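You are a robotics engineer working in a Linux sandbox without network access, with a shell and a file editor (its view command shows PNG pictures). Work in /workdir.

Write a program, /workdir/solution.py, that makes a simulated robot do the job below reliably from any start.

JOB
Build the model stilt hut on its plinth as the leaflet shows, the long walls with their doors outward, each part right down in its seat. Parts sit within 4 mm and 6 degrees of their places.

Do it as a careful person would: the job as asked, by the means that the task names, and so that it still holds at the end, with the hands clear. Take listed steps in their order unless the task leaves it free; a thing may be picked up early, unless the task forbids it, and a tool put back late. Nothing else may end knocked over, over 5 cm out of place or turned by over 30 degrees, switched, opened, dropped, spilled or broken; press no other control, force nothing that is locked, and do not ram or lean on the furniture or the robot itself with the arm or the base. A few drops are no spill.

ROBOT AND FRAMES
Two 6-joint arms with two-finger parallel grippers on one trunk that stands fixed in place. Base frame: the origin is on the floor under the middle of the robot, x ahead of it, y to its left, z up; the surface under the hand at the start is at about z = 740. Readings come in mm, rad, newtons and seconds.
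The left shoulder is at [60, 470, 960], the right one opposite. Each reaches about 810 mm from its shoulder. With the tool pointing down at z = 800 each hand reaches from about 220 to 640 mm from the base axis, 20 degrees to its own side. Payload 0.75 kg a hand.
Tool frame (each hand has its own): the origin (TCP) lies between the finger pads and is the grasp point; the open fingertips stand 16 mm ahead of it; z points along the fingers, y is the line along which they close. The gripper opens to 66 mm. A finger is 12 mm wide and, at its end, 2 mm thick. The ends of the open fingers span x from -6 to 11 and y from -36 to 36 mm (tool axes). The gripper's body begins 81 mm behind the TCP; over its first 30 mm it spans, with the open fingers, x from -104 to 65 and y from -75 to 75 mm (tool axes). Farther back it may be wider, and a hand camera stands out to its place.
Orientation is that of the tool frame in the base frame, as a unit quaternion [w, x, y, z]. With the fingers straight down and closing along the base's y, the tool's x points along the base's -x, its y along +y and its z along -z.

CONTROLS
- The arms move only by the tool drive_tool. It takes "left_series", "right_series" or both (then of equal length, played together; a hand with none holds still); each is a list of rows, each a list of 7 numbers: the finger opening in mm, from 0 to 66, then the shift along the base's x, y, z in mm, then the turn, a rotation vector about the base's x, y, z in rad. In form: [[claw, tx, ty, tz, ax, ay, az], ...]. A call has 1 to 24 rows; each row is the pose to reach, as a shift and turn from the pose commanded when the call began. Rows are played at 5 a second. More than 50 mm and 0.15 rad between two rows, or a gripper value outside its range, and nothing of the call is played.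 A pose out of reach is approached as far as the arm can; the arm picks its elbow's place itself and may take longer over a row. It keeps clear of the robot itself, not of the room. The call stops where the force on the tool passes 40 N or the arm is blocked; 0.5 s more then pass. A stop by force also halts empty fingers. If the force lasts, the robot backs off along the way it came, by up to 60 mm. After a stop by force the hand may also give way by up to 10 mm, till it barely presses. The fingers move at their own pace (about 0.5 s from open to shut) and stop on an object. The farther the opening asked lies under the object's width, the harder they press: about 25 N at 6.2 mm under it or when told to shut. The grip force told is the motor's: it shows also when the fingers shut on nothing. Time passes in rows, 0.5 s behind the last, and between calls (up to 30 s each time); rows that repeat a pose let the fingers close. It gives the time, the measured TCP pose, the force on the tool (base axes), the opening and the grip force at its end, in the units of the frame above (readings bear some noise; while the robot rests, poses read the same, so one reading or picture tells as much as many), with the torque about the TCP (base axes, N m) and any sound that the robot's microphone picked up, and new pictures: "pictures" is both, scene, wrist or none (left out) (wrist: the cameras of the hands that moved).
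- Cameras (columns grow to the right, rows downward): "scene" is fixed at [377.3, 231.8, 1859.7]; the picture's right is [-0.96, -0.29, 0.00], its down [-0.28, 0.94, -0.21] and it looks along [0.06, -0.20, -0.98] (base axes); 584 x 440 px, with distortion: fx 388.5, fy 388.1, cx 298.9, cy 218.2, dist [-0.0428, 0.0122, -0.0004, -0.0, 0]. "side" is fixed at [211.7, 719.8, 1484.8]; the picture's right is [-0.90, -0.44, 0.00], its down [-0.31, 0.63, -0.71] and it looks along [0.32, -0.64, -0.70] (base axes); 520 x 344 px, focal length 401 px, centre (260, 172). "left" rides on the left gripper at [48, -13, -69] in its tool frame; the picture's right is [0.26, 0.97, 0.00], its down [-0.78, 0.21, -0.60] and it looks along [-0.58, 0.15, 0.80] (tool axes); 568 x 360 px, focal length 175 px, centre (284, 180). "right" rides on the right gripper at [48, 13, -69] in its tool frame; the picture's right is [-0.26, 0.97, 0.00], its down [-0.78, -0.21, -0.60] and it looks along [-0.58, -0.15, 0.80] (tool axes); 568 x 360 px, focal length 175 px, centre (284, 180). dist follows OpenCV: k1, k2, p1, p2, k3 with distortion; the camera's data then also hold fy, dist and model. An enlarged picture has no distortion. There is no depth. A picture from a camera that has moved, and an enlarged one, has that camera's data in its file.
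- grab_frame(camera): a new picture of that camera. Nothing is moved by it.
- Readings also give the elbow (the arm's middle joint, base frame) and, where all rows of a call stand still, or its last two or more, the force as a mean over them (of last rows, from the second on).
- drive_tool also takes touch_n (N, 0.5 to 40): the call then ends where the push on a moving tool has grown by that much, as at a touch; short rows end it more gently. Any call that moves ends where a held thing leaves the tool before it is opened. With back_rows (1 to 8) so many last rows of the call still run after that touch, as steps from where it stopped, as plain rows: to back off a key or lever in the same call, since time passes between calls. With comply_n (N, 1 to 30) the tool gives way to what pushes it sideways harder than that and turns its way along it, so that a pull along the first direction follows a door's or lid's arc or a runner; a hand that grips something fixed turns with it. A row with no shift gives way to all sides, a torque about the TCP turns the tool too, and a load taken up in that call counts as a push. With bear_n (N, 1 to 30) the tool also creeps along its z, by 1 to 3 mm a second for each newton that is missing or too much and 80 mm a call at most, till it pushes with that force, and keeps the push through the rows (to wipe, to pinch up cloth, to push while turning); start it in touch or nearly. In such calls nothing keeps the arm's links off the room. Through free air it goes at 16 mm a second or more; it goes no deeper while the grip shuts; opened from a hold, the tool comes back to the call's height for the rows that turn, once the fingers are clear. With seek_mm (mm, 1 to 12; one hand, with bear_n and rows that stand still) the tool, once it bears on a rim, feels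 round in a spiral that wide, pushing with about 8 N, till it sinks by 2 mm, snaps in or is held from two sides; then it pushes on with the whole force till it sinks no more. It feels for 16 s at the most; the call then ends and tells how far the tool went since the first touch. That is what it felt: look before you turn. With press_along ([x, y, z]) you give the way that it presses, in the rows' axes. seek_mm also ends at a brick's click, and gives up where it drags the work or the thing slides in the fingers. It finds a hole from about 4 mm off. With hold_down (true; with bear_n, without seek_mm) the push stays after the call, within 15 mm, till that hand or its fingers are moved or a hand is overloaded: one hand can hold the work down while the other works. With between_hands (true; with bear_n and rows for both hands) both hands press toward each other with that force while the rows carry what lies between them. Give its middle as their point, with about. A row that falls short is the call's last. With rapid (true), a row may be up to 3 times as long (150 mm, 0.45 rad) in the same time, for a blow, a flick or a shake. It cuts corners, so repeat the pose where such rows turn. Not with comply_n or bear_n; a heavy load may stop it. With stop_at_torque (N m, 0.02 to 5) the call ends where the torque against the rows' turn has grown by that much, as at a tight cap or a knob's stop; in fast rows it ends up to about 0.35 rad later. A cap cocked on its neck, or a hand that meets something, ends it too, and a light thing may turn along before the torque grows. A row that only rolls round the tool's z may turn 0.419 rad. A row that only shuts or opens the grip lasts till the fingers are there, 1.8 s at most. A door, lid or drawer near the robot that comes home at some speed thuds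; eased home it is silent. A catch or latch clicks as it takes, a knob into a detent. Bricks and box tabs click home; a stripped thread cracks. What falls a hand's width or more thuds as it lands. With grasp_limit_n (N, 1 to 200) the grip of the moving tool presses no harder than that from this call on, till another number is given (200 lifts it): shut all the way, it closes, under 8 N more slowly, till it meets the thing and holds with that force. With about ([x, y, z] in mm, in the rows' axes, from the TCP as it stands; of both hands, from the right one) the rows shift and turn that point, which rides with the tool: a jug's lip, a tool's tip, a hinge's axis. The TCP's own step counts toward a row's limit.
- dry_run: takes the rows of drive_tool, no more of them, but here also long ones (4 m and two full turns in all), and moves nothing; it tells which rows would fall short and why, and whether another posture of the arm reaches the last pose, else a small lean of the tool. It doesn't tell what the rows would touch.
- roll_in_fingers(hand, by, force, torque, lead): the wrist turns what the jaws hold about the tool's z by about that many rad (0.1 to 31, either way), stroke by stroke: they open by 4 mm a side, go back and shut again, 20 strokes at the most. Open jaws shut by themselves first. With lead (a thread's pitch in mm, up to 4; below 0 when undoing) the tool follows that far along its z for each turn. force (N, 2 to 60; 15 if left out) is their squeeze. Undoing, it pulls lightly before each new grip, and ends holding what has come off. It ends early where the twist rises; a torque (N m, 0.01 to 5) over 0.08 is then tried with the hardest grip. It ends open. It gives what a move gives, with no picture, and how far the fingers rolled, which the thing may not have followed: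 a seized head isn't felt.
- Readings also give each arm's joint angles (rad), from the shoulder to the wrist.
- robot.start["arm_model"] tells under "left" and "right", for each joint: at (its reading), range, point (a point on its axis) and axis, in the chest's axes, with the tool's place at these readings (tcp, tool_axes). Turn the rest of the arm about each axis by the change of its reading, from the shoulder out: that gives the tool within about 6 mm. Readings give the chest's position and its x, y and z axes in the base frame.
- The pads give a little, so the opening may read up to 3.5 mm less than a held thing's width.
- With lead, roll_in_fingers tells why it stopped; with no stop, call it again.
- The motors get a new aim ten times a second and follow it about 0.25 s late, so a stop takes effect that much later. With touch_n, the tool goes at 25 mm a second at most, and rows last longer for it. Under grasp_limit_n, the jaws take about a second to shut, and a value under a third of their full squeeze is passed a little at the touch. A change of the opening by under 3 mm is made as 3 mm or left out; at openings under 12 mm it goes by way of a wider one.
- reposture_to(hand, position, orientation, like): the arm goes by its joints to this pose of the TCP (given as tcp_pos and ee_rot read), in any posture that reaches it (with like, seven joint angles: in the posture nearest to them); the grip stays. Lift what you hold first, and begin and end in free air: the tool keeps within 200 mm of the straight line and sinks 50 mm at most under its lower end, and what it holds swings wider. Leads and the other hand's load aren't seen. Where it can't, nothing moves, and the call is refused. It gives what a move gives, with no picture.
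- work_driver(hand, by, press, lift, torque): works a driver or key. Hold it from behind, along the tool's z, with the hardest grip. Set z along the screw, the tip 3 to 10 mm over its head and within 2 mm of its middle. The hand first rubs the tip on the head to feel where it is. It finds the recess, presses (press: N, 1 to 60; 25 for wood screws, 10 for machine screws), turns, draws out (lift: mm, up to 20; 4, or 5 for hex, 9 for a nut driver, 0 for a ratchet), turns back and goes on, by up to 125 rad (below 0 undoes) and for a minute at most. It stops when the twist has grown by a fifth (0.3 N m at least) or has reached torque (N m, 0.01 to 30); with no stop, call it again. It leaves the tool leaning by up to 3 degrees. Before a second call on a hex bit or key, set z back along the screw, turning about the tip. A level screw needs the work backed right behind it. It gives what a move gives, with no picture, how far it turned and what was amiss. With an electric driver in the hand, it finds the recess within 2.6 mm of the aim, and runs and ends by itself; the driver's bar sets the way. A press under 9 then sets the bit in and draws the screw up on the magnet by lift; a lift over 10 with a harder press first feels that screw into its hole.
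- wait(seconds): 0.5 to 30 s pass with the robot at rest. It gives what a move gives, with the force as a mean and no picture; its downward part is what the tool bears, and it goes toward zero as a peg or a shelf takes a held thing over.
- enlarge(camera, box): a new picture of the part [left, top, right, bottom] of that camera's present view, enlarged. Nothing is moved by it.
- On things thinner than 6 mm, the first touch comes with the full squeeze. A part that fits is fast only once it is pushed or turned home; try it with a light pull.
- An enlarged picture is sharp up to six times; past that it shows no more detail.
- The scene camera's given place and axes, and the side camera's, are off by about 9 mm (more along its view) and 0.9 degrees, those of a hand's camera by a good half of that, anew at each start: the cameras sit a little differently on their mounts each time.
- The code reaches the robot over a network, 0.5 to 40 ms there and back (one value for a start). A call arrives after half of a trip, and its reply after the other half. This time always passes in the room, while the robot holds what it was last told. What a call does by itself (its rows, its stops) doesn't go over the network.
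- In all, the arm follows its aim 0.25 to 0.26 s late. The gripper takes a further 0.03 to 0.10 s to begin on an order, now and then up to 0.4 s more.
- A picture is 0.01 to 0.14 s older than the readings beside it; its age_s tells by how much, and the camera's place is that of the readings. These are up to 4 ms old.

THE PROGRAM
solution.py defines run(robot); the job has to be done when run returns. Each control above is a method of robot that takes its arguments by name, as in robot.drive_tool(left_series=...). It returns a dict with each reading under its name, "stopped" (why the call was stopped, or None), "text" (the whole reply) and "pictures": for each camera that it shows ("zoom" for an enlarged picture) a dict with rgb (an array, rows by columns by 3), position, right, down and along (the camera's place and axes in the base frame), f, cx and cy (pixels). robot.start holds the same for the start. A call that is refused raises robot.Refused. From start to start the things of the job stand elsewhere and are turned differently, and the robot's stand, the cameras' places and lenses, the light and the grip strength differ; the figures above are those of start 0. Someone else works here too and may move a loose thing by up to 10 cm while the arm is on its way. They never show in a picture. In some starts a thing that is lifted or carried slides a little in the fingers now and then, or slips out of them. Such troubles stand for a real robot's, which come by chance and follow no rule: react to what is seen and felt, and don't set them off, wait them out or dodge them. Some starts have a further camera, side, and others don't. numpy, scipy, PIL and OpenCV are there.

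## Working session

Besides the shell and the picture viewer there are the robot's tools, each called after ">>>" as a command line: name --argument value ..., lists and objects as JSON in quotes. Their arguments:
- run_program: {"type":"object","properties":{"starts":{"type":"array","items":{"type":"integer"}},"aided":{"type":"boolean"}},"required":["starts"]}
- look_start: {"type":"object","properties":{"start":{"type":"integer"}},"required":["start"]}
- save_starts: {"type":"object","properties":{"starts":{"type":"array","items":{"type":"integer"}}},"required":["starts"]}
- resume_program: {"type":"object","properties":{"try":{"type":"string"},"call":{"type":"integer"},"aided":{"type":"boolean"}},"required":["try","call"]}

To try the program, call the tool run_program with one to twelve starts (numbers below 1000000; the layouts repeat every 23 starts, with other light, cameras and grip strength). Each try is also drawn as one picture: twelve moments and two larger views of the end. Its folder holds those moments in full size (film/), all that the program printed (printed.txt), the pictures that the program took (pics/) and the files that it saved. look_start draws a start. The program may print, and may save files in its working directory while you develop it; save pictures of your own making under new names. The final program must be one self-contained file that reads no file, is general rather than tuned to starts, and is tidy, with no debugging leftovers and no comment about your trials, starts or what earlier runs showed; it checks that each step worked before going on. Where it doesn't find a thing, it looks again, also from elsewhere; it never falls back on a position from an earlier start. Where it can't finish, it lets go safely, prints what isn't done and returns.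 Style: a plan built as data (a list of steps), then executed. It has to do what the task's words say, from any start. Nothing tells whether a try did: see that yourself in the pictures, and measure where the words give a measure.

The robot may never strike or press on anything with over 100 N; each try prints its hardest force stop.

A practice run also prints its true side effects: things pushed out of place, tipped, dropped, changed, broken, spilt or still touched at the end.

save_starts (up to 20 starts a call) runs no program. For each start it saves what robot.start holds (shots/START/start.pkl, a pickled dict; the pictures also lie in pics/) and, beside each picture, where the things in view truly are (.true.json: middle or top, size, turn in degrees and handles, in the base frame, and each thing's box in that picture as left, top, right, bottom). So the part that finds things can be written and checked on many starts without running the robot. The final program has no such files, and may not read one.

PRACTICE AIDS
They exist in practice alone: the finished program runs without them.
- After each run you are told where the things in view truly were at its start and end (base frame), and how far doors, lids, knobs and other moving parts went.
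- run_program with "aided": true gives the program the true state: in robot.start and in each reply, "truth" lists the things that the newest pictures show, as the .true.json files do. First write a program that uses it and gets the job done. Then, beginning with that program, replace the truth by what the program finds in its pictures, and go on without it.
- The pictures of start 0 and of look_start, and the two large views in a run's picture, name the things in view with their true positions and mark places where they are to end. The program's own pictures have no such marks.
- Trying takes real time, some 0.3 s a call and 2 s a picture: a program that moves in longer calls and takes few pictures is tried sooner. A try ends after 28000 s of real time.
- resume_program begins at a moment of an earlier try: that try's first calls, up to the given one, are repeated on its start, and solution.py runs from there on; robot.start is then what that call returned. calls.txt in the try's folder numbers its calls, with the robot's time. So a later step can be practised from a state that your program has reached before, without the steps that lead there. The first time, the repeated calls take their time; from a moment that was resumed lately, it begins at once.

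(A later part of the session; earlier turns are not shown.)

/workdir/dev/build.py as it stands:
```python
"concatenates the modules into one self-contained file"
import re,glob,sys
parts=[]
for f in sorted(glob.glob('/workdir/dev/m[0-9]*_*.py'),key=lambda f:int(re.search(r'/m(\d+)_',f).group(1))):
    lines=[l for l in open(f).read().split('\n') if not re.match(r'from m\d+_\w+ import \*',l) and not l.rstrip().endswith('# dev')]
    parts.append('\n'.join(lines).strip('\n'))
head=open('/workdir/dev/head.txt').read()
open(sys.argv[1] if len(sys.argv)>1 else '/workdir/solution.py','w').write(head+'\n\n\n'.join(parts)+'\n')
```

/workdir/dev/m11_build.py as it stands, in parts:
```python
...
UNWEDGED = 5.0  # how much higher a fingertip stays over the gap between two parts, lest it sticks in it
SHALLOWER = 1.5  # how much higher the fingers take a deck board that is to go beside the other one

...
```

```bash
cd /workdir; cat dev/m9_hand.py
```

```text
from m8_plan import *
# ---------------------------------------------------------------- what one hand can do

FIRM, SOFT = 200, 1
DROOP = 16.0


def eased(first, last, rows):
    """So many steps between two sets of joint angles, shorter ones at both ends."""
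    steps = np.minimum(np.minimum(np.arange(1, rows + 3), np.arange(rows + 2, 0, -1)), 3)
    return list(first + np.outer(np.cumsum(steps) / steps.sum(), last - first))


def overlap(part, tool):
    """How far the fingertips reach down past the top of a part."""
    return part.corners[:, 2].max() - placed_fingers(tool[None], [20])[0, :, 2].min()


class Opening:
    """Where a seat's opening may truly be, sideways of where it is seen, given the tries that have missed it."""

    GUESSES = np.array([(x, y, 0) for x in range(-9, 10) for y in range(-9, 10)]) / 3

    def __init__(self, seat):
        self.gates, self.push, self.inside = seat.gates, seat.push, seat.gates[-1][0] - 3.2
        self.odds = (1 + np.square(self.GUESSES).sum(1) / 4) ** -3

    def passes(self, offsets, play):
        return 1 / (1 + np.square((self.GUESSES - offsets[..., None, :])[..., :2] / play).sum(-1) ** 2)

    def likeliest(self):
        return self.GUESSES[(math.prod(self.passes(self.GUESSES, play) for _, play in self.gates) @ self.odds).argmax()]

    def missed(self, offset, height):
        """Takes in that a try at an offset has ended at a height; tells whether one of the gates accounts for that."""
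        if height > self.gates[0][0] + 3:
            return False
        for level, play in self.gates:
            through = height < level - 2.2 and level > self.gates[-1][0]
            self.odds *= 0.1 + (self.passes(offset, play) if through else 1 - self.passes(offset, play))
            if not through:
                return True


class Hand(Arm):
    def __init__(self, site, name):
        super().__init__(site.robot, name)
        self.site, self.held, self.squeeze, self.agreement = site, None, FIRM, 1.0
        self.parking = self.aimed((80, 250, 1080), -85, 0, 0)

    def aimed(self, position, heading, tilt, roll):
        """A tool pose given for the left hand, in degrees, mirrored for the right one."""
        s = self.side
        return pose(np.multiply(position, (1, s, 1)), rot_z(s * heading * DEG) @ rot_y(math.pi - tilt * DEG) @ rot_z(s * roll * DEG))

    def relief(self, *without):
        return Relief([thing for thing in self.site.things if thing is not self.held and thing not in without] + [PLATFORM])

    def intrusion(self, relief, tools, margin, opening=0.0, droop=1.0):
        """By how much the hand and what it holds, which may slide down by so much, would have to rise to be clear at each pose."""
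        need = hand_lift(relief, self, tools, np.full(len(tools), max(self.width, opening)), margin)
        if self.held:
            need = np.maximum(need, relief.lift(placed(tools @ self.held.local, self.held.shape.start), margin, droop))
        return need

    # ---- moving

    def send(self, commands, **options):
        stopped = super().send(commands, **options)
        if self.held and self.width < 3:
            part, self.held = self.held, None
            self.site.forget(part)
            raise Trouble(f"the {part.name} has slipped out of the fingers")
        return stopped

    def crossing(self, first, last):
        tools = [self.kinematics.forward(q) for q in np.linspace(first, last, 9)]
        gaps = np.array([gap_between(a, b) for a, b in zip(tools, tools[1:])])
        pace = max(np.linalg.norm(gaps[:, :3], axis=1).max() / 42, np.linalg.norm(gaps[:, 3:], axis=1).max() / 0.125)
        return eased(first, last, math.ceil(8 * pace))

    def route(self, goal, opening):
        """Joint angles that lead up, and those that lead across and down to a pose, no higher than it takes to clear everything."""
        relief, ends = self.relief(), (self.hand.world, goal)
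        for level in np.arange(min(end[2, 3] for end in ends), 1150, 12):
            rises = [np.linspace(0, h, math.ceil(h / 14) + 1) for h in (max(level - end[2, 3], 0) for end in ends)]
            up, down = (np.array([lifted(self, end, h) for h in rise]) for end, rise in zip(ends, rises))
            first, last = (np.clip(self.joints(leg), LOWEST, HIGHEST) for leg in (up, down))
            across = self.crossing(first[-1], last[-1])
            tools = np.array([self.truth.tool(q) for q in np.linspace(first[-1], last[-1], 2 * len(across))])
            drawn_in = [tool for tool in down if norm(tool[:2, 3] - goal[:2, 3]) > 2]
            if (self.intrusion(relief, tools, 12, opening, DROOP).max() < -8
                    and (not drawn_in or self.intrusion(relief, np.array(drawn_in), 2, opening).max() < 0)):
                return [*first[1:], *first[1:][-1:]], [*across, *last[1:][-1:], *last[-2::-1]]
        raise Trouble("there is no free way for the hand")

    def travel(self, goal, opening=None):
        """Goes to a pose over all that stands in between; the fingers take a new opening once they are up."""
        opening = self.opening if opening is None else float(np.clip(opening, 0, WIDEST))
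        (up, onward), self.bias = self.route(goal, opening), np.eye(4)
        if up and opening != self.opening:
            self.unhindered(self.follow(up))
            up = []
        self.opening = opening
        self.unhindered(self.follow(up + onward, hold=1))
        if self.astray:
            self.repost(self.commanded)

    def unhindered(self, stopped):
        if stopped:
            raise Trouble(f"the {self.name} hand was stopped on its way")

    def move(self, goal, pace=5.0, learn=True):
        """Moves the tool along a straight line, by so many mm a row."""
        start = self.hand.world
        gap = gap_between(start, goal)
        count = math.ceil(max(norm(gap[:3]) / pace, norm(gap[3:]) / 0.05, 0.1))
        self.unhindered(self.follow([self.joints(blend(start, goal, (i + 1) / count)) for i in range(count)], learn))

    def rise(self, height):
        self.move(lifted(self, self.hand.world, height), learn=False)

    def care(self, points):
        """How much each shift and turn of the tool matters when these points of it have to meet their places."""
        return 1 / np.array([0.4, 0.4, 1.2, 0.7 * DEG, 0.7 * DEG, min(0.8 * DEG, 0.8 / (norm(points[0] - points[-1]) + 1))])

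    def miss(self, goal, points):
        return np.linalg.norm((apply(goal, points) - apply(self.hand.world, points))[:, :2], axis=1).max()

    def hover(self, goal, points, within, tries=4):
        """Creeps down to a pose till some points of the tool lie near enough to their places sideways."""
        while tries > 0:
            above = self.hand.world[2, 3] - goal[2, 3]
            if self.miss(goal, points) < within and -1.5 < above < 1.5:
                return
            self.unhindered(self.creep(raised(goal, max(0.45 * above * (above > 5), above - 14)), points.mean(0), self.care(points)))
            tries -= above < 5 or self.hand.world[2, 3] - goal[2, 3] > max(0.85 * above, above - 6)
            note("  hover", self.miss(goal, points), self.hand.world[2, 3] - goal[2, 3])  # dev

    def lower(self, goal, points, past=0.0, push=6.5):
        """Goes down in short steps to a pose or so far past it; tells how far above it the hand has come to rest."""
        above = aim = self.hand.world[2, 3] - goal[2, 3]
        for _ in range(30):
            if above < 0.7 - past or above - aim >= push or aim <= -past - 3.5:
                break
            before, aim = above, max(min(aim, above) - 3.0, min(-past, aim - 1.5))
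            stopped = self.creep(raised(goal, aim), points.mean(0), self.care(points) * (1, 1, 2, 1, 1, 1), learn=False)
            above = self.hand.world[2, 3] - goal[2, 3]
            note("  lower", aim, apply(self.hand.world, points.mean(0)) - apply(goal, points.mean(0)), gap_between(goal, self.hand.world)[3:] / DEG, np.array(self.reply[self.name + "_contact_force"]), stopped)  # dev
            if stopped:
                break
            if above > before + 1:
                aim = above
        return above

    def haul(self, shift):
        """Drags what the fingers hold across the table, leading the soft joints by the pull that it takes."""
        start, way, pull = self.hand.world, unit(shift), 3 * unit(shift)
        for _ in range(int(norm(shift) / 2) + 20):
            done = (self.hand.world[:3, 3] - start[:3, 3]) @ way
            if done > norm(shift) - 1.5 or norm(pull) > 22 or self.width < 3:
                break
            goal = shifted(start, min(done + 4, norm(shift)) * way)
            q = self.joints(goal)
            lead = self.slack.leads(q, np.sign(self.joints(shifted(goal, way)) - q), 0.0)
            self.unhindered(self.send([q + lead + pull @ self.kinematics.jacobian(q)[:3] / STIFFNESS] * 2))
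            pull += np.clip(0.25 * (goal[:3, 3] - self.hand.world[:3, 3]), -1, 1)
            note("  haul", done, pull, gap_between(goal, self.hand.world) * [1, 1, 1, 57, 57, 57], self.width, np.array(self.reply[self.name + "_contact_force"]))  # dev
        self.relax()

    def sweep(self, shift):
        """Pushes a light thing along with the fingertips and leaves it."""
        for step in (shift, -8 * unit(shift)):
            self.move(shifted(self.hand.world, step), learn=False)
        self.rise(60)

    def relax(self):
        """Stops pushing on what the hand touches."""
        self.send([self.q + self.slack.leads(self.q, np.zeros(6), self.commanded - self.q)])

    def set_opening(self, opening):
        self.opening = float(np.clip(opening, 0, WIDEST))
        self.send([self.commanded] * 2)

    def set_squeeze(self, newtons):
        if newtons != self.squeeze:
            self.squeeze = newtons
            self.send([self.commanded] * 4, grasp_limit_n=newtons)

    def park(self):
        if norm(self.hand.world[:3, 3] - self.parking[:3, 3]) > 60:
            self.travel(self.parking)

    # ---- looking

    def look(self, point, sought, *doubts):
        """Corrects the poses of the hand, of the things near a point and, within the first doubt that will do, of the sought one.

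        Tells how well the sought one's edges agree, and notes other things whose edges don't."""
        site = self.site
        shots = [site.hand_shot(self), site.hand_shot(self, point, 2.2)]
        known = [thing for thing in site.things if thing.name != "leaflet" and thing is not sought
                 and norm(thing.middle - point) < 170 + thing.shape.radius]
        others, given = site.things + self.fingers + [site.table], {thing: thing.local for thing in known + [sought]}
        free = {self.hand: spread(1.2, 0.3)}
        for thing in known:
            if thing.parent is None:
                free[thing] = planar(thing, 1.0, 0.3) if thing is site.plinth else planar(thing, 2.0, 2.0)
            elif thing is not self.held:
                thing.local, free[thing] = thing.home, spread(0.5, 0.5, 0.3, 0.6)
        if known:
            Fit([(shots[0], known)], free, others).settle((6,))
        best = (-1.0,)
        for doubt in doubts:
            sought.local = given[sought]
            alone = Fit([(shot, [sought]) for shot in shots], {sought: doubt}, others, 3.0)
            support = alone.search((4.0, 2.0), 400, 200).settle((5, 3)).support(sought)[0]
            note("  alone", support, twist_between(given[sought], sought.local) * [1, 1, 1, 57, 57, 57])  # dev
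            if support > best[0] + 0.06:
                best = support, sought.local, doubt
            if support > 0.9:
                break
        sought.local = given[sought]
        fit = Fit([(shot, known + [sought]) for shot in shots], {**free, sought: best[2]}, others)
        sought.local = best[1]
        support = fit.settle((4, 3)).support(sought)[0]
        sought.vote = hue_vote(shots[1], sought, others)
        note("  votes", sought.name, support, sought.vote, sought.votes)  # dev
        support *= sought.vote > -0.65 or support > 0.9
        show("look", fit)  # dev
        note("  each", [(t.name, t.parent is site.plinth, round(float(s), 2), int(n)) for t in known for s, n in [fit.support(t)] if n > 10 and s < 0.65])  # dev
        amiss = [thing for thing in known for share, count in [fit.support(thing)] if count > 40 and share < 0.35]
        plain = [thing for thing in known for share, count in [fit.support(thing)] if count > 150 and share > 0.85]
        site.suspects = [thing for thing in site.suspects if thing not in amiss + plain] + amiss
        for thing in amiss + [sought] * int(support < 0.45):
            thing.local = given[thing]
        seen, sought.doubt, self.agreement = self.hand.local, fit.covariance(sought), fit.support(*known)[0]
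        if fit.support(*known, sought)[0] > 0.55:
            self.truth.learn(self.q, self.camera.world, fit.covariance(self.hand) + spread(0.7, 0.15))
            self.bias = inverse(self.truth.tool(self.q)) @ seen
        self.update()
        note("  look", sought.name, np.array(fit.support(sought)), "vote", sought.vote, "all", np.array(fit.support(*known)), "bias", twist_between(np.eye(4), self.bias) * [1, 1, 1, 57, 57, 57], "sd", np.sqrt(np.diag(fit.covariance(sought))) * [1, 1, 1, 57, 57, 57])  # dev
        return support

    def behold(self, part, point, doubt):
        """Looks at a part that rests somewhere and may be so far off its pose, or askew; tells whether it is there."""
        doubts = spread(0.7, 0.7), spread(0.7, 0.7, 0.3, doubt)
        if part.parent is None:
            near, far = planar(part, 1.5, 1.5), (doubt, 1.2 * doubt)
            doubts = near, planar(part, *far), near + lengthwise(part, 20), planar(part, *far, 0.7 * doubt, 1.3 * doubt)
        part.support = self.look(point, part, *doubts)
        if part.name == "deck" and part.support > 0.55:
            if wrong_way_up(self.site.hand_shot(self, part.middle, 2.2), part, self.site.things + self.fingers):
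                part.local = part.local @ pose((0, 0, DECK_TOP), rot_y(math.pi))
                note("  OVERTURNED")  # dev
        part.home, part.sure = part.local, part.support > 0.55
        return part.sure

    def plain_view(self, tool):
        """A pose with a free way to this one in which the held part stands out well against what lies behind it."""
        part, site = self.held, self.site
        tools = np.array([lifted(self, shifted(tool, (x, y, 0)), z) for z in (0, 25) for x in (0, -24, 24) for y in (0, -24, 24)])
        relief, fair = self.relief(), np.isfinite(strain(self, tools))
        for share, margin in ((0, 7), (0.25, 6), (0.5, 4), (0.75, 2)):
            fair &= self.intrusion(relief, tools + share * (raised(tool, -4) - tools), margin) < 0
        shot = Shot(site.lenses[self.name], self.camera)
        outline = Outline(shot, [part], self.fingers)
        pixels = np.vstack([outline.pixel + step * outline.across for step in (-7, -3, 3, 7)])
        best = np.inf, tools[0]
        for option in tools[fair] if len(pixels) else ():
            shot.frame = Frame(option @ self.camera.local)
            behind = Hits(shot, [thing for thing in site.things if thing is not part], pixels).material
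            alike = (behind != UNKNOWN) & (abs(PALETTE[behind] - PALETTE[part.shape.solids[0].material]).max(1) < 40)
            best = min(best, (alike.mean() + 0.0005 * norm(option[:3, 3] - tool[:3, 3]), option), key=lambda item: item[0])
        note("  view", best[1][:3, 3] - tool[:3, 3], fair.sum())  # dev
        return best[1]

    # ---- taking and putting

    def free_opening(self, relief, tool, width, most):
        """The widest opening up to so much over a width at which the fingers keep clear at a pose."""
        for extra in np.arange(most, 5, -2.0):
            opening = min(width + extra, WIDEST)
            if relief.lift(placed_fingers(tool[None], [opening]), 3, 0.0)[0] < 0:
                return opening
        return min(width + 5, WIDEST)

    def close_on(self, thing, entry, width, over):
        """Comes down from so far above a tool pose, given in a thing's frame, and shuts the fingers on so much of a width."""
        relief, pads = self.relief(thing), PAD_MIDDLE[None]
        opening = self.free_opening(relief, thing.world @ entry, width, 21)
        self.travel(lifted(self, thing.world @ entry, over + 22), opening)
        for doubt, height in ((5.0, over + 6), (1.5, min(over, 7))):
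            if not self.behold(thing, apply(thing.world @ entry, PAD_MIDDLE), doubt):
                raise Trouble(f"the {thing.name} isn't where it was")
            if np.isinf(rate_tools(self, self.relief(thing), (thing.world @ entry)[None], np.array([width + 7]), 20, 2.5, 0.4)[0][0]):
                raise Trouble(f"there is no room to take the {thing.name} this way")
            self.hover(raised(thing.world @ entry, height), pads, 1.5)
        if self.lower(thing.world @ entry, pads) > 3:
            raise Trouble(f"the fingers don't get down to the {thing.name}")
        self.set_opening(0)
        note("  gripped", self.width, width, twist_between(thing.world @ entry, self.hand.world))  # dev
        if not -4.5 < self.width - width < 2.5:
            self.set_opening(opening)
            raise Trouble(f"the fingers don't hold the {thing.name}")

    def get_beside(self, thing, tool, opening):
        """Brings the fingers down beside a thing, to a tool pose given in its frame."""
        self.travel(lifted(self, thing.world @ tool, 45), opening)
        if not self.behold(thing, apply(thing.world @ tool, TIP), 5.0):
            raise Trouble(f"the {thing.name} isn't where it was")
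        self.hover(raised(thing.world @ tool, 18), TIP[None], 1.5)
        if self.lower(thing.world @ tool, TIP[None]) > 3:
            raise Trouble(f"the fingers don't get down beside the {thing.name}")

    def pick(self, part, grasp, entry, width):
        self.close_on(part, entry, width, overlap(part, part.world @ entry))
        off = twist_between(part.world @ entry, self.hand.world) * (1, 0, 1, 0, 1, 0)
        self.held, part.parent, part.local = part, self.hand, inverse(grasp @ nudge(off))
        part.doubt = self.play(0.7, 1.5, 0.3, 0.6) * (1 if np.allclose(grasp, entry) else 6)
        part.was = part.local  # dev
        self.rise(20)

    def play(self, shift, turn, across=0.1, askew=0.2):
        """The covariance of the held part's pose if it slides and turns so much between the pads."""
        sizes = [shift, across, shift, askew * DEG, turn * DEG, askew * DEG]
        spin = spread(0.0, turn * (self.held.name == "flag"), 0.0, 0.0)
        return carried(np.diag(np.square(sizes)), inverse(self.held.local) @ pose(PAD_MIDDLE)) + spin

    def holding(self, place):
        """The tool pose that puts the held part at a place."""
        return place @ inverse(self.held.local)

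    def see_hold(self, *plays):
        """Finds how the part sits in the fingers now, having moved there by any of so many mm and degrees; tells whether it could."""
        part = self.held
        doubts = [part.doubt + self.play(*play) for play in plays]
        seen = self.look(apply(part.world, part.shape.middle * (1, 1, 0.3)), part, *doubts) > 0.45
        note("  in hand", twist_between(part.was, part.local) * [1, 1, 1, 57, 57, 57])  # dev
        return seen

    def check_hold(self, *plays):
        if not self.see_hold(*plays):
            raise Trouble(f"the {self.held.name} doesn't sit in the fingers as it should")
        if self.site.plinth in self.site.suspects:
            raise Trouble("the plinth isn't where it was")

    def bring(self, place):
        """Carries the held part to over a place and looks how it sits in the fingers."""
        self.travel(self.plain_view(lifted(self, self.holding(place), 16)))
        self.check_hold((0.1, 0.2), (4, 10), (12, 3))

    def headroom(self, place, rise, spare):
        """How far over a place the held part has to be let go, for lack of room for the hand, if that is no more than can be spared."""
        (cost,), (least,) = rate_tools(self, self.relief(), self.holding(place)[None], np.array([self.width + 5]), rise, spare, 0.4)
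        if np.isinf(cost):
            raise Trouble(f"there is no room to set the {self.held.name} down as it is held")
        return least

    def align(self, aim, feet, within):
        """Brings these points of the held part just over their places, in the pose that aim tells as the pictures show it."""
        self.move(lifted(self, self.holding(aim()), 12))
        self.hover(self.holding(raised(aim(), 6)), apply(self.held.local, feet), 2 * within, 2)
        self.check_hold((0.05, 0.1, 0.03, 0.05), (3, 6))
        self.hover(self.holding(raised(aim(), 2.2)), apply(self.held.local, feet), within)

    def sink(self, place, feet, past=0.0, push=6.5):
        """Lowers the held part to a place; tells how far above it it has come to rest."""
        return self.lower(self.holding(place), apply(self.held.local, feet), past, push)

    def peck(self, place, feet, opening):
        """Tries the held part on a seat, each time where its opening most likely is; tells how far above the place it ends."""
        part, inside = self.held, opening.inside
        for attempt in range(6):
            aim = place @ pose(opening.likeliest())
            if attempt:
                self.rise(2.5)
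                self.hover(self.holding(raised(aim, max(height + 2.2, inside + 5))), apply(part.local, feet), 0.6, 3)
            height = self.sink(raised(aim, inside), feet, 0.0, opening.push) + inside
            offset = (apply(inverse(place) @ part.world, feet) - feet).mean(0)
            note("  peck", opening.likeliest()[:2], offset, height)  # dev
            if height < inside + 1.5 or not opening.missed(offset, height):
                break
        return height

    def release(self):
        part = self.held
        self.relax()
        self.held = None
        part.attach(None)
        self.let_go(part)

    def let_go(self, part):
        self.set_opening(self.free_opening(self.relief(part), self.hand.world, self.width + 0.5, 17))
        self.set_squeeze(FIRM)
        if part.name == "flag" and not clear_of_itself("flag", part.world, (inverse(part.world) @ self.hand.world)[None], [self.width])[0]:
            self.move(self.hand.world @ DRAWN_BACK, learn=False)
        self.rise(overlap(part, self.hand.world) + 8)

    def put_down(self, place, tilt):
        """Sets the held part down at a place, where it is to sink back from a tilt."""
        part, middle = self.held, self.held.shape.middle[None]
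        self.bring(place)
        self.headroom(place, 20, 2.5)
        self.align(lambda: place, middle, 2.5)
        above = self.sink(place, middle, 1.5)
        note("  rests", above)  # dev
        self.release()
        part.local, part.tumbled = place @ inverse(tilt), False
        if not self.behold(part, part.middle, 3.0 + 4 * lean_of(tilt)):
            raise Trouble(f"the {part.name} hasn't stayed where it was put")

    def feel_down(self, place):
        """Puts the held part down by touch, where it may not be seen well."""
        part = self.held
        self.travel(lifted(self, self.holding(place), 45))
        self.see_hold((0.5, 1), (4, 10), (10, 25, 1, 3))
        self.move(lifted(self, self.holding(place), 25))
        self.sink(place, part.shape.middle[None], 10.0)
        self.release()
        part.local, part.sure = place, False

    def press(self, part, touch):
        """Pushes a part down to its home with the shut fingertips; touch is their pose in its frame."""
        self.travel(lifted(self, part.world @ touch, 25), 0.0)
        self.look(apply(part.world @ touch, TIP), part, spread(0.7, 0.7, 1, 1))
        self.hover(raised(part.world @ touch, 3), TIP[None], 1.2)
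        rise = apply(part.local @ touch, TIP)[2] - apply(part.home @ touch, TIP)[2]
        above = self.lower(raised(part.world @ touch, -rise), TIP[None], 1.0, 5.5)
        note("  pressed", rise, above)  # dev
        self.rise(20)
        self.set_opening(30)
```

```bash
cd /workdir; cat dev/x4.py; echo '{"call":515,"moves":[["open",66],["move",14,5,2],["rise",12]]}' > dev/cfg.json; cmp dev/x4.py solution.py && echo same
```

```text
import sys; sys.path.insert(0,'/workdir/dev')
from m11_build import *
import harness, json
def run(robot):
    cfg=json.load(open('/workdir/dev/cfg.json'))
    import tracing,time; tracing.T0=time.time(); tracing.quiet[0]=True
    robot=harness.Counting(robot)
    b,_=harness.load(robot,'/workdir/runs/080_start218/ck13.pkl'); h=b.hands[0]
    for l in open('/workdir/runs/080_start218/calls.jsonl'):
        n,k,a,r,st=json.loads(l)
        if n==cfg['call']+1: h.command=np.array(st['left']['command']); h.slack.state=np.array(st['left']['slack'])
    h.read(robot.start); h.opening=0.0
    def tell(tag):
        t=robot.grab_frame(camera='scene')['truth']; t=t['things'] if isinstance(t,dict) else t
        print(tag,h.hand.world[:3,3].round(1),h.width,h.reply['left_contact_force'],[(th['name'][:6],np.round(th['centre'],1).tolist()) for th in t if th['name'] in('deck board','dark beam','hut plinth')])
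    tell('start')
    along=unit(np.cross(h.hand.world[:3,1],UP))
    for m in cfg['moves']:
        if m[0]=='open': h.relax(); h.set_opening(m[1])
        if m[0]=='move': h.move(shifted(h.hand.world,m[1]*along+m[2]*UP),pace=m[3] if len(m)>3 else 5.0,learn=False)
        if m[0]=='rise': h.rise(m[1])
        tell(str(m))
same
```

>>> resume_program --try "080_start218" --call 515 --aided true

```text
start 218: the program ran to its end; ended at 563 s after 8 calls; force stops 0; side effects: hut deck1 is still touched; hut deck2 is still touched; picture: runs/085_start218/film.png
truly, at the start (base frame, mm): hut plinth middle [507.0, -76.0, 755.0], turned -90.0 degrees; dark stilt middle [415.0, 221.0, 782.0], turned -90.0 degrees; dark stilt middle [415.0, 175.0, 782.0], turned -90.0 degrees; dark stilt middle [415.0, 129.0, 782.0], turned -90.0 degrees; dark stilt middle [415.0, 83.0, 782.0], turned -90.0 degrees; dark beam middle [509.0, 114.0, 754.0], turned 60.0 degrees; deck board middle [582.0, 265.0, 747.0], turned -23.0 degrees; long wall middle [429.0, -309.0, 768.0], turned 86.0 degrees; white end wall middle [530.0, -239.0, 764.0], turned -95.0 degrees; roof half middle [744.0, -432.0, 762.0], turned -34.0 degrees; white railing middle [592.0, -551.0, 756.0], turned 105.0 degrees; dark beam middle [747.0, 289.0, 754.0], turned 37.0 degrees; deck board middle [496.0, 413.0, 747.0], turned 23.0 degrees; long wall middle [485.0, -323.0, 768.0], turned -102.0 degrees; white end wall middle [722.0, -337.0, 764.0], turned -19.0 degrees; roof half middle [623.0, -427.0, 762.0], turned 10.0 degrees
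truly, at the end (base frame, mm): hut plinth middle [465.0, -66.0, 755.0], turned -87.0 degrees; dark stilt middle [454.0, -103.0, 785.0], turned -166.0 degrees; dark beam middle [498.0, -103.0, 834.0], turned 93.0 degrees; deck board middle [466.0, -63.0, 849.0], turned -86.0 degrees; long wall middle [429.0, -309.0, 768.0], turned 86.0 degrees; white end wall middle [530.0, -239.0, 764.0], turned -95.0 degrees; roof half middle [744.0, -432.0, 762.0], turned -34.0 degrees; white railing middle [592.0, -551.0, 756.0], turned 105.0 degrees; dark beam middle [492.0, -19.0, 839.0], turned 93.0 degrees; deck board middle [524.0, -60.0, 844.0], turned -86.0 degrees; long wall middle [485.0, -323.0, 768.0], turned -102.0 degrees; white end wall middle [722.0, -337.0, 764.0], turned -19.0 degrees; roof half middle [623.0, -427.0, 762.0], turned 10.0 degrees; white railing middle [512.0, -466.0, 756.0], turned 137.0 degrees; white flag pole middle [363.0, 323.0, 796.0], turned -33.0 degrees; wooden stair middle [632.0, 138.0, 774.0], turned -62.0 degrees
start [450.3 -38.4 850.6] 55.0 [9.3, -9.4, 1.5] [('hut pl', [464.0, -64.0, 755.0]), ('dark b', [493.0, -100.0, 827.0]), ('deck b', [462.0, -59.0, 839.0]), ('dark b', [488.0, -16.0, 827.0]), ('deck b', [519.0, -56.0, 834.0])]
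['open', 66] [449.3 -40.1 850.7] 65.8 [13.6, -13.7, 3.7] [('hut pl', [464.0, -64.0, 755.0]), ('dark b', [497.0, -101.0, 827.0]), ('deck b', [466.0, -60.0, 839.0]), ('dark b', [492.0, -17.0, 827.0]), ('deck b', [523.0, -58.0, 834.0])]
['move', 14, 5, 2] [453.2 -47.8 852.8] 65.6 [-14.7, 17.6, -0.5] [('hut pl', [465.0, -66.0, 755.0]), ('dark b', [500.0, -108.0, 827.0]), ('deck b', [469.0, -67.0, 841.0]), ('dark b', [496.0, -24.0, 829.0]), ('deck b', [527.0, -65.0, 835.0])]
['rise', 12] [449.5 -43.3 862.6] 66.0 [19.5, -20.8, -3.7] [('hut pl', [465.0, -66.0, 755.0]), ('dark b', [498.0, -103.0, 834.0]), ('deck b', [466.0, -63.0, 849.0]), ('dark b', [492.0, -19.0, 839.0]), ('deck b', [524.0, -60.0, 844.0])]
```

```bash
cd /workdir; cat dev/t64.py; python3 dev/t64.py 2>&1 | tail -80
```

```text
import glob,re,collections
rows=[]
for f in sorted(glob.glob('runs/0[5-9]*/log.txt')):
    cur=None; L=open(f).read().split('\n')
    for i,l in enumerate(L):
        if l.startswith('== '): cur=l
        m=re.match(r'  rests (\S+) seen .* least (\S+) lift (\S+)',l)
        if m and float(m.group(2))>2:
            nxt=next((x for x in L[i+1:] if x.startswith(('TROUBLE','STEP','  rests','== '))),'')
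            rows.append((f.split('/')[1],re.sub(r'^== (front|back|left|right) ','',cur).split(' cost')[0].rsplit(' ',1)[0],float(m.group(1)),float(m.group(2)),float(m.group(3)),nxt[:40]))
import numpy as np
for kind in sorted({r[1] for r in rows}):
    R=[r for r in rows if r[1]==kind]
    a=np.array([r[2:5] for r in R]); print(kind,len(R),'least',np.percentile(a[:,1],[0,10,50,90,100]).round(1),'felt-least',np.percentile(a[:,0]-a[:,1],[0,2,10,50,90]).round(1))
    for r in R:
        if r[2]<min(r[3]+1,r[4]-2): print('   ',r)
== flagpole 5 least [ 8.2  8.4  9.8 11.4 11.6] felt-least [0.1 0.2 1.  3.  3.8]
deck board 83 least [2.  5.8 7.9 8.7 9. ] felt-least [-2.1  0.2  1.8  4.2  5.8]
    ('075_start185', 'deck board', 8.38, 7.98, 11.2, '  rests 12.08 seen [[-0.4, 0.2, 11.6], [')
    ('075_start190', 'deck board', 9.14, 8.2, 11.2, '  rests 13.14 seen [[0.4, -1.0, 12.8], [')
    ('080_start218', 'deck board', 6.4, 8.52, 11.2, '  rests 11.04 seen [[-1.0, -0.9, 11.2], ')
    ('080_start225', 'deck board', 8.73, 8.96, 11.2, '  rests 11.59 seen [[0.9, -0.6, 11.5], [')
end wall 71 least [ 6.3  8.2 15.5 22.5 25.4] felt-least [-0.9 -0.5  1.9  5.1 12.1]
    ('065_start166', 'end wall', 15.89, 15.72, 20.0, '  rests 18.76 seen [[-0.3, 1.9, 18.8], [')
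    ('065_start170', 'end wall', 14.39, 15.3, 20.0, '  rests 19.32 seen [[-1.4, 1.6, 19.4], [')
    ('075_start206', 'end wall', 22.62, 23.53, 27.03, '  rests 22.64 seen [[0.1, 0.7, 21.9], [-')
    ('075_start206', 'end wall', 22.64, 22.14, 25.64, '  rests 25.46 seen [[-0.1, 0.9, 25.8], [')
    ('080_start224', 'end wall', 25.95, 25.43, 28.93, '  rests 29.28 seen [[-0.6, -1.0, 29.5], ')
```

```bash
cd /workdir; sed -i 's/^SHALLOWER = 1.5/SHALLOWER = 0.8/' dev/m11_build.py; python3 dev/build.py; wc solution.py; python3 -c "import solution; print('ok')"; grep -n "open(\|# dev\|note(\|show(\|import " solution.py; sed -n 1,60p solution.py; mkdir -p bak/r086; cp dev/m*.py solution.py bak/r086/
```

```text
  2970  19424 160646 solution.py
ok
7:import collections
8:import functools
9:import itertools
10:import math
12:import cv2
13:import numpy as np
14:from scipy.spatial import ConvexHull
15:from scipy.spatial.transform import Rotation
"""Builds the model stilt hut on its plinth, in the order of the leaflet.

The kit's shapes are fitted to the pictures, which gives a map of the table, the true poses of the hands and the way
a part sits in the fingers. The plan (make_plan) is a list of steps. Each step checks its own result and, after any
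trouble, is begun again from a fresh look at the table.
"""
import collections
import functools
import itertools
import math

import cv2
import numpy as np
from scipy.spatial import ConvexHull
from scipy.spatial.transform import Rotation

# ---------------------------------------------------------------- poses

UP = np.array([0.0, 0.0, 1.0])
DEG = math.pi / 180


def rot(vector):
    return cv2.Rodrigues(np.asarray(vector, float))[0]


def rot_y(angle):
    c, s = math.cos(angle), math.sin(angle)
    return np.array([[c, 0, s], [0, 1.0, 0], [-s, 0, c]])


def rot_z(angle):
    c, s = math.cos(angle), math.sin(angle)
    return np.array([[c, -s, 0], [s, c, 0], [0, 0, 1.0]])


def rot_vector(matrix):
    return Rotation.from_matrix(matrix).as_rotvec()


def pose(position=(0, 0, 0), rotation=np.eye(3)):
    m = np.eye(4)
    m[:3, :3], m[:3, 3] = rotation, position
    return m


def upright(x, y, z, yaw=0.0):
    return pose((x, y, z), rot_z(yaw))


def inverse(m):
    return pose(-m[:3, :3].T @ m[:3, 3], m[:3, :3].T)


def apply(m, points):
    return np.asarray(points, float) @ m[:3, :3].T + m[:3, 3]


def placed(poses, points):
    """Points in each of many poses."""
```

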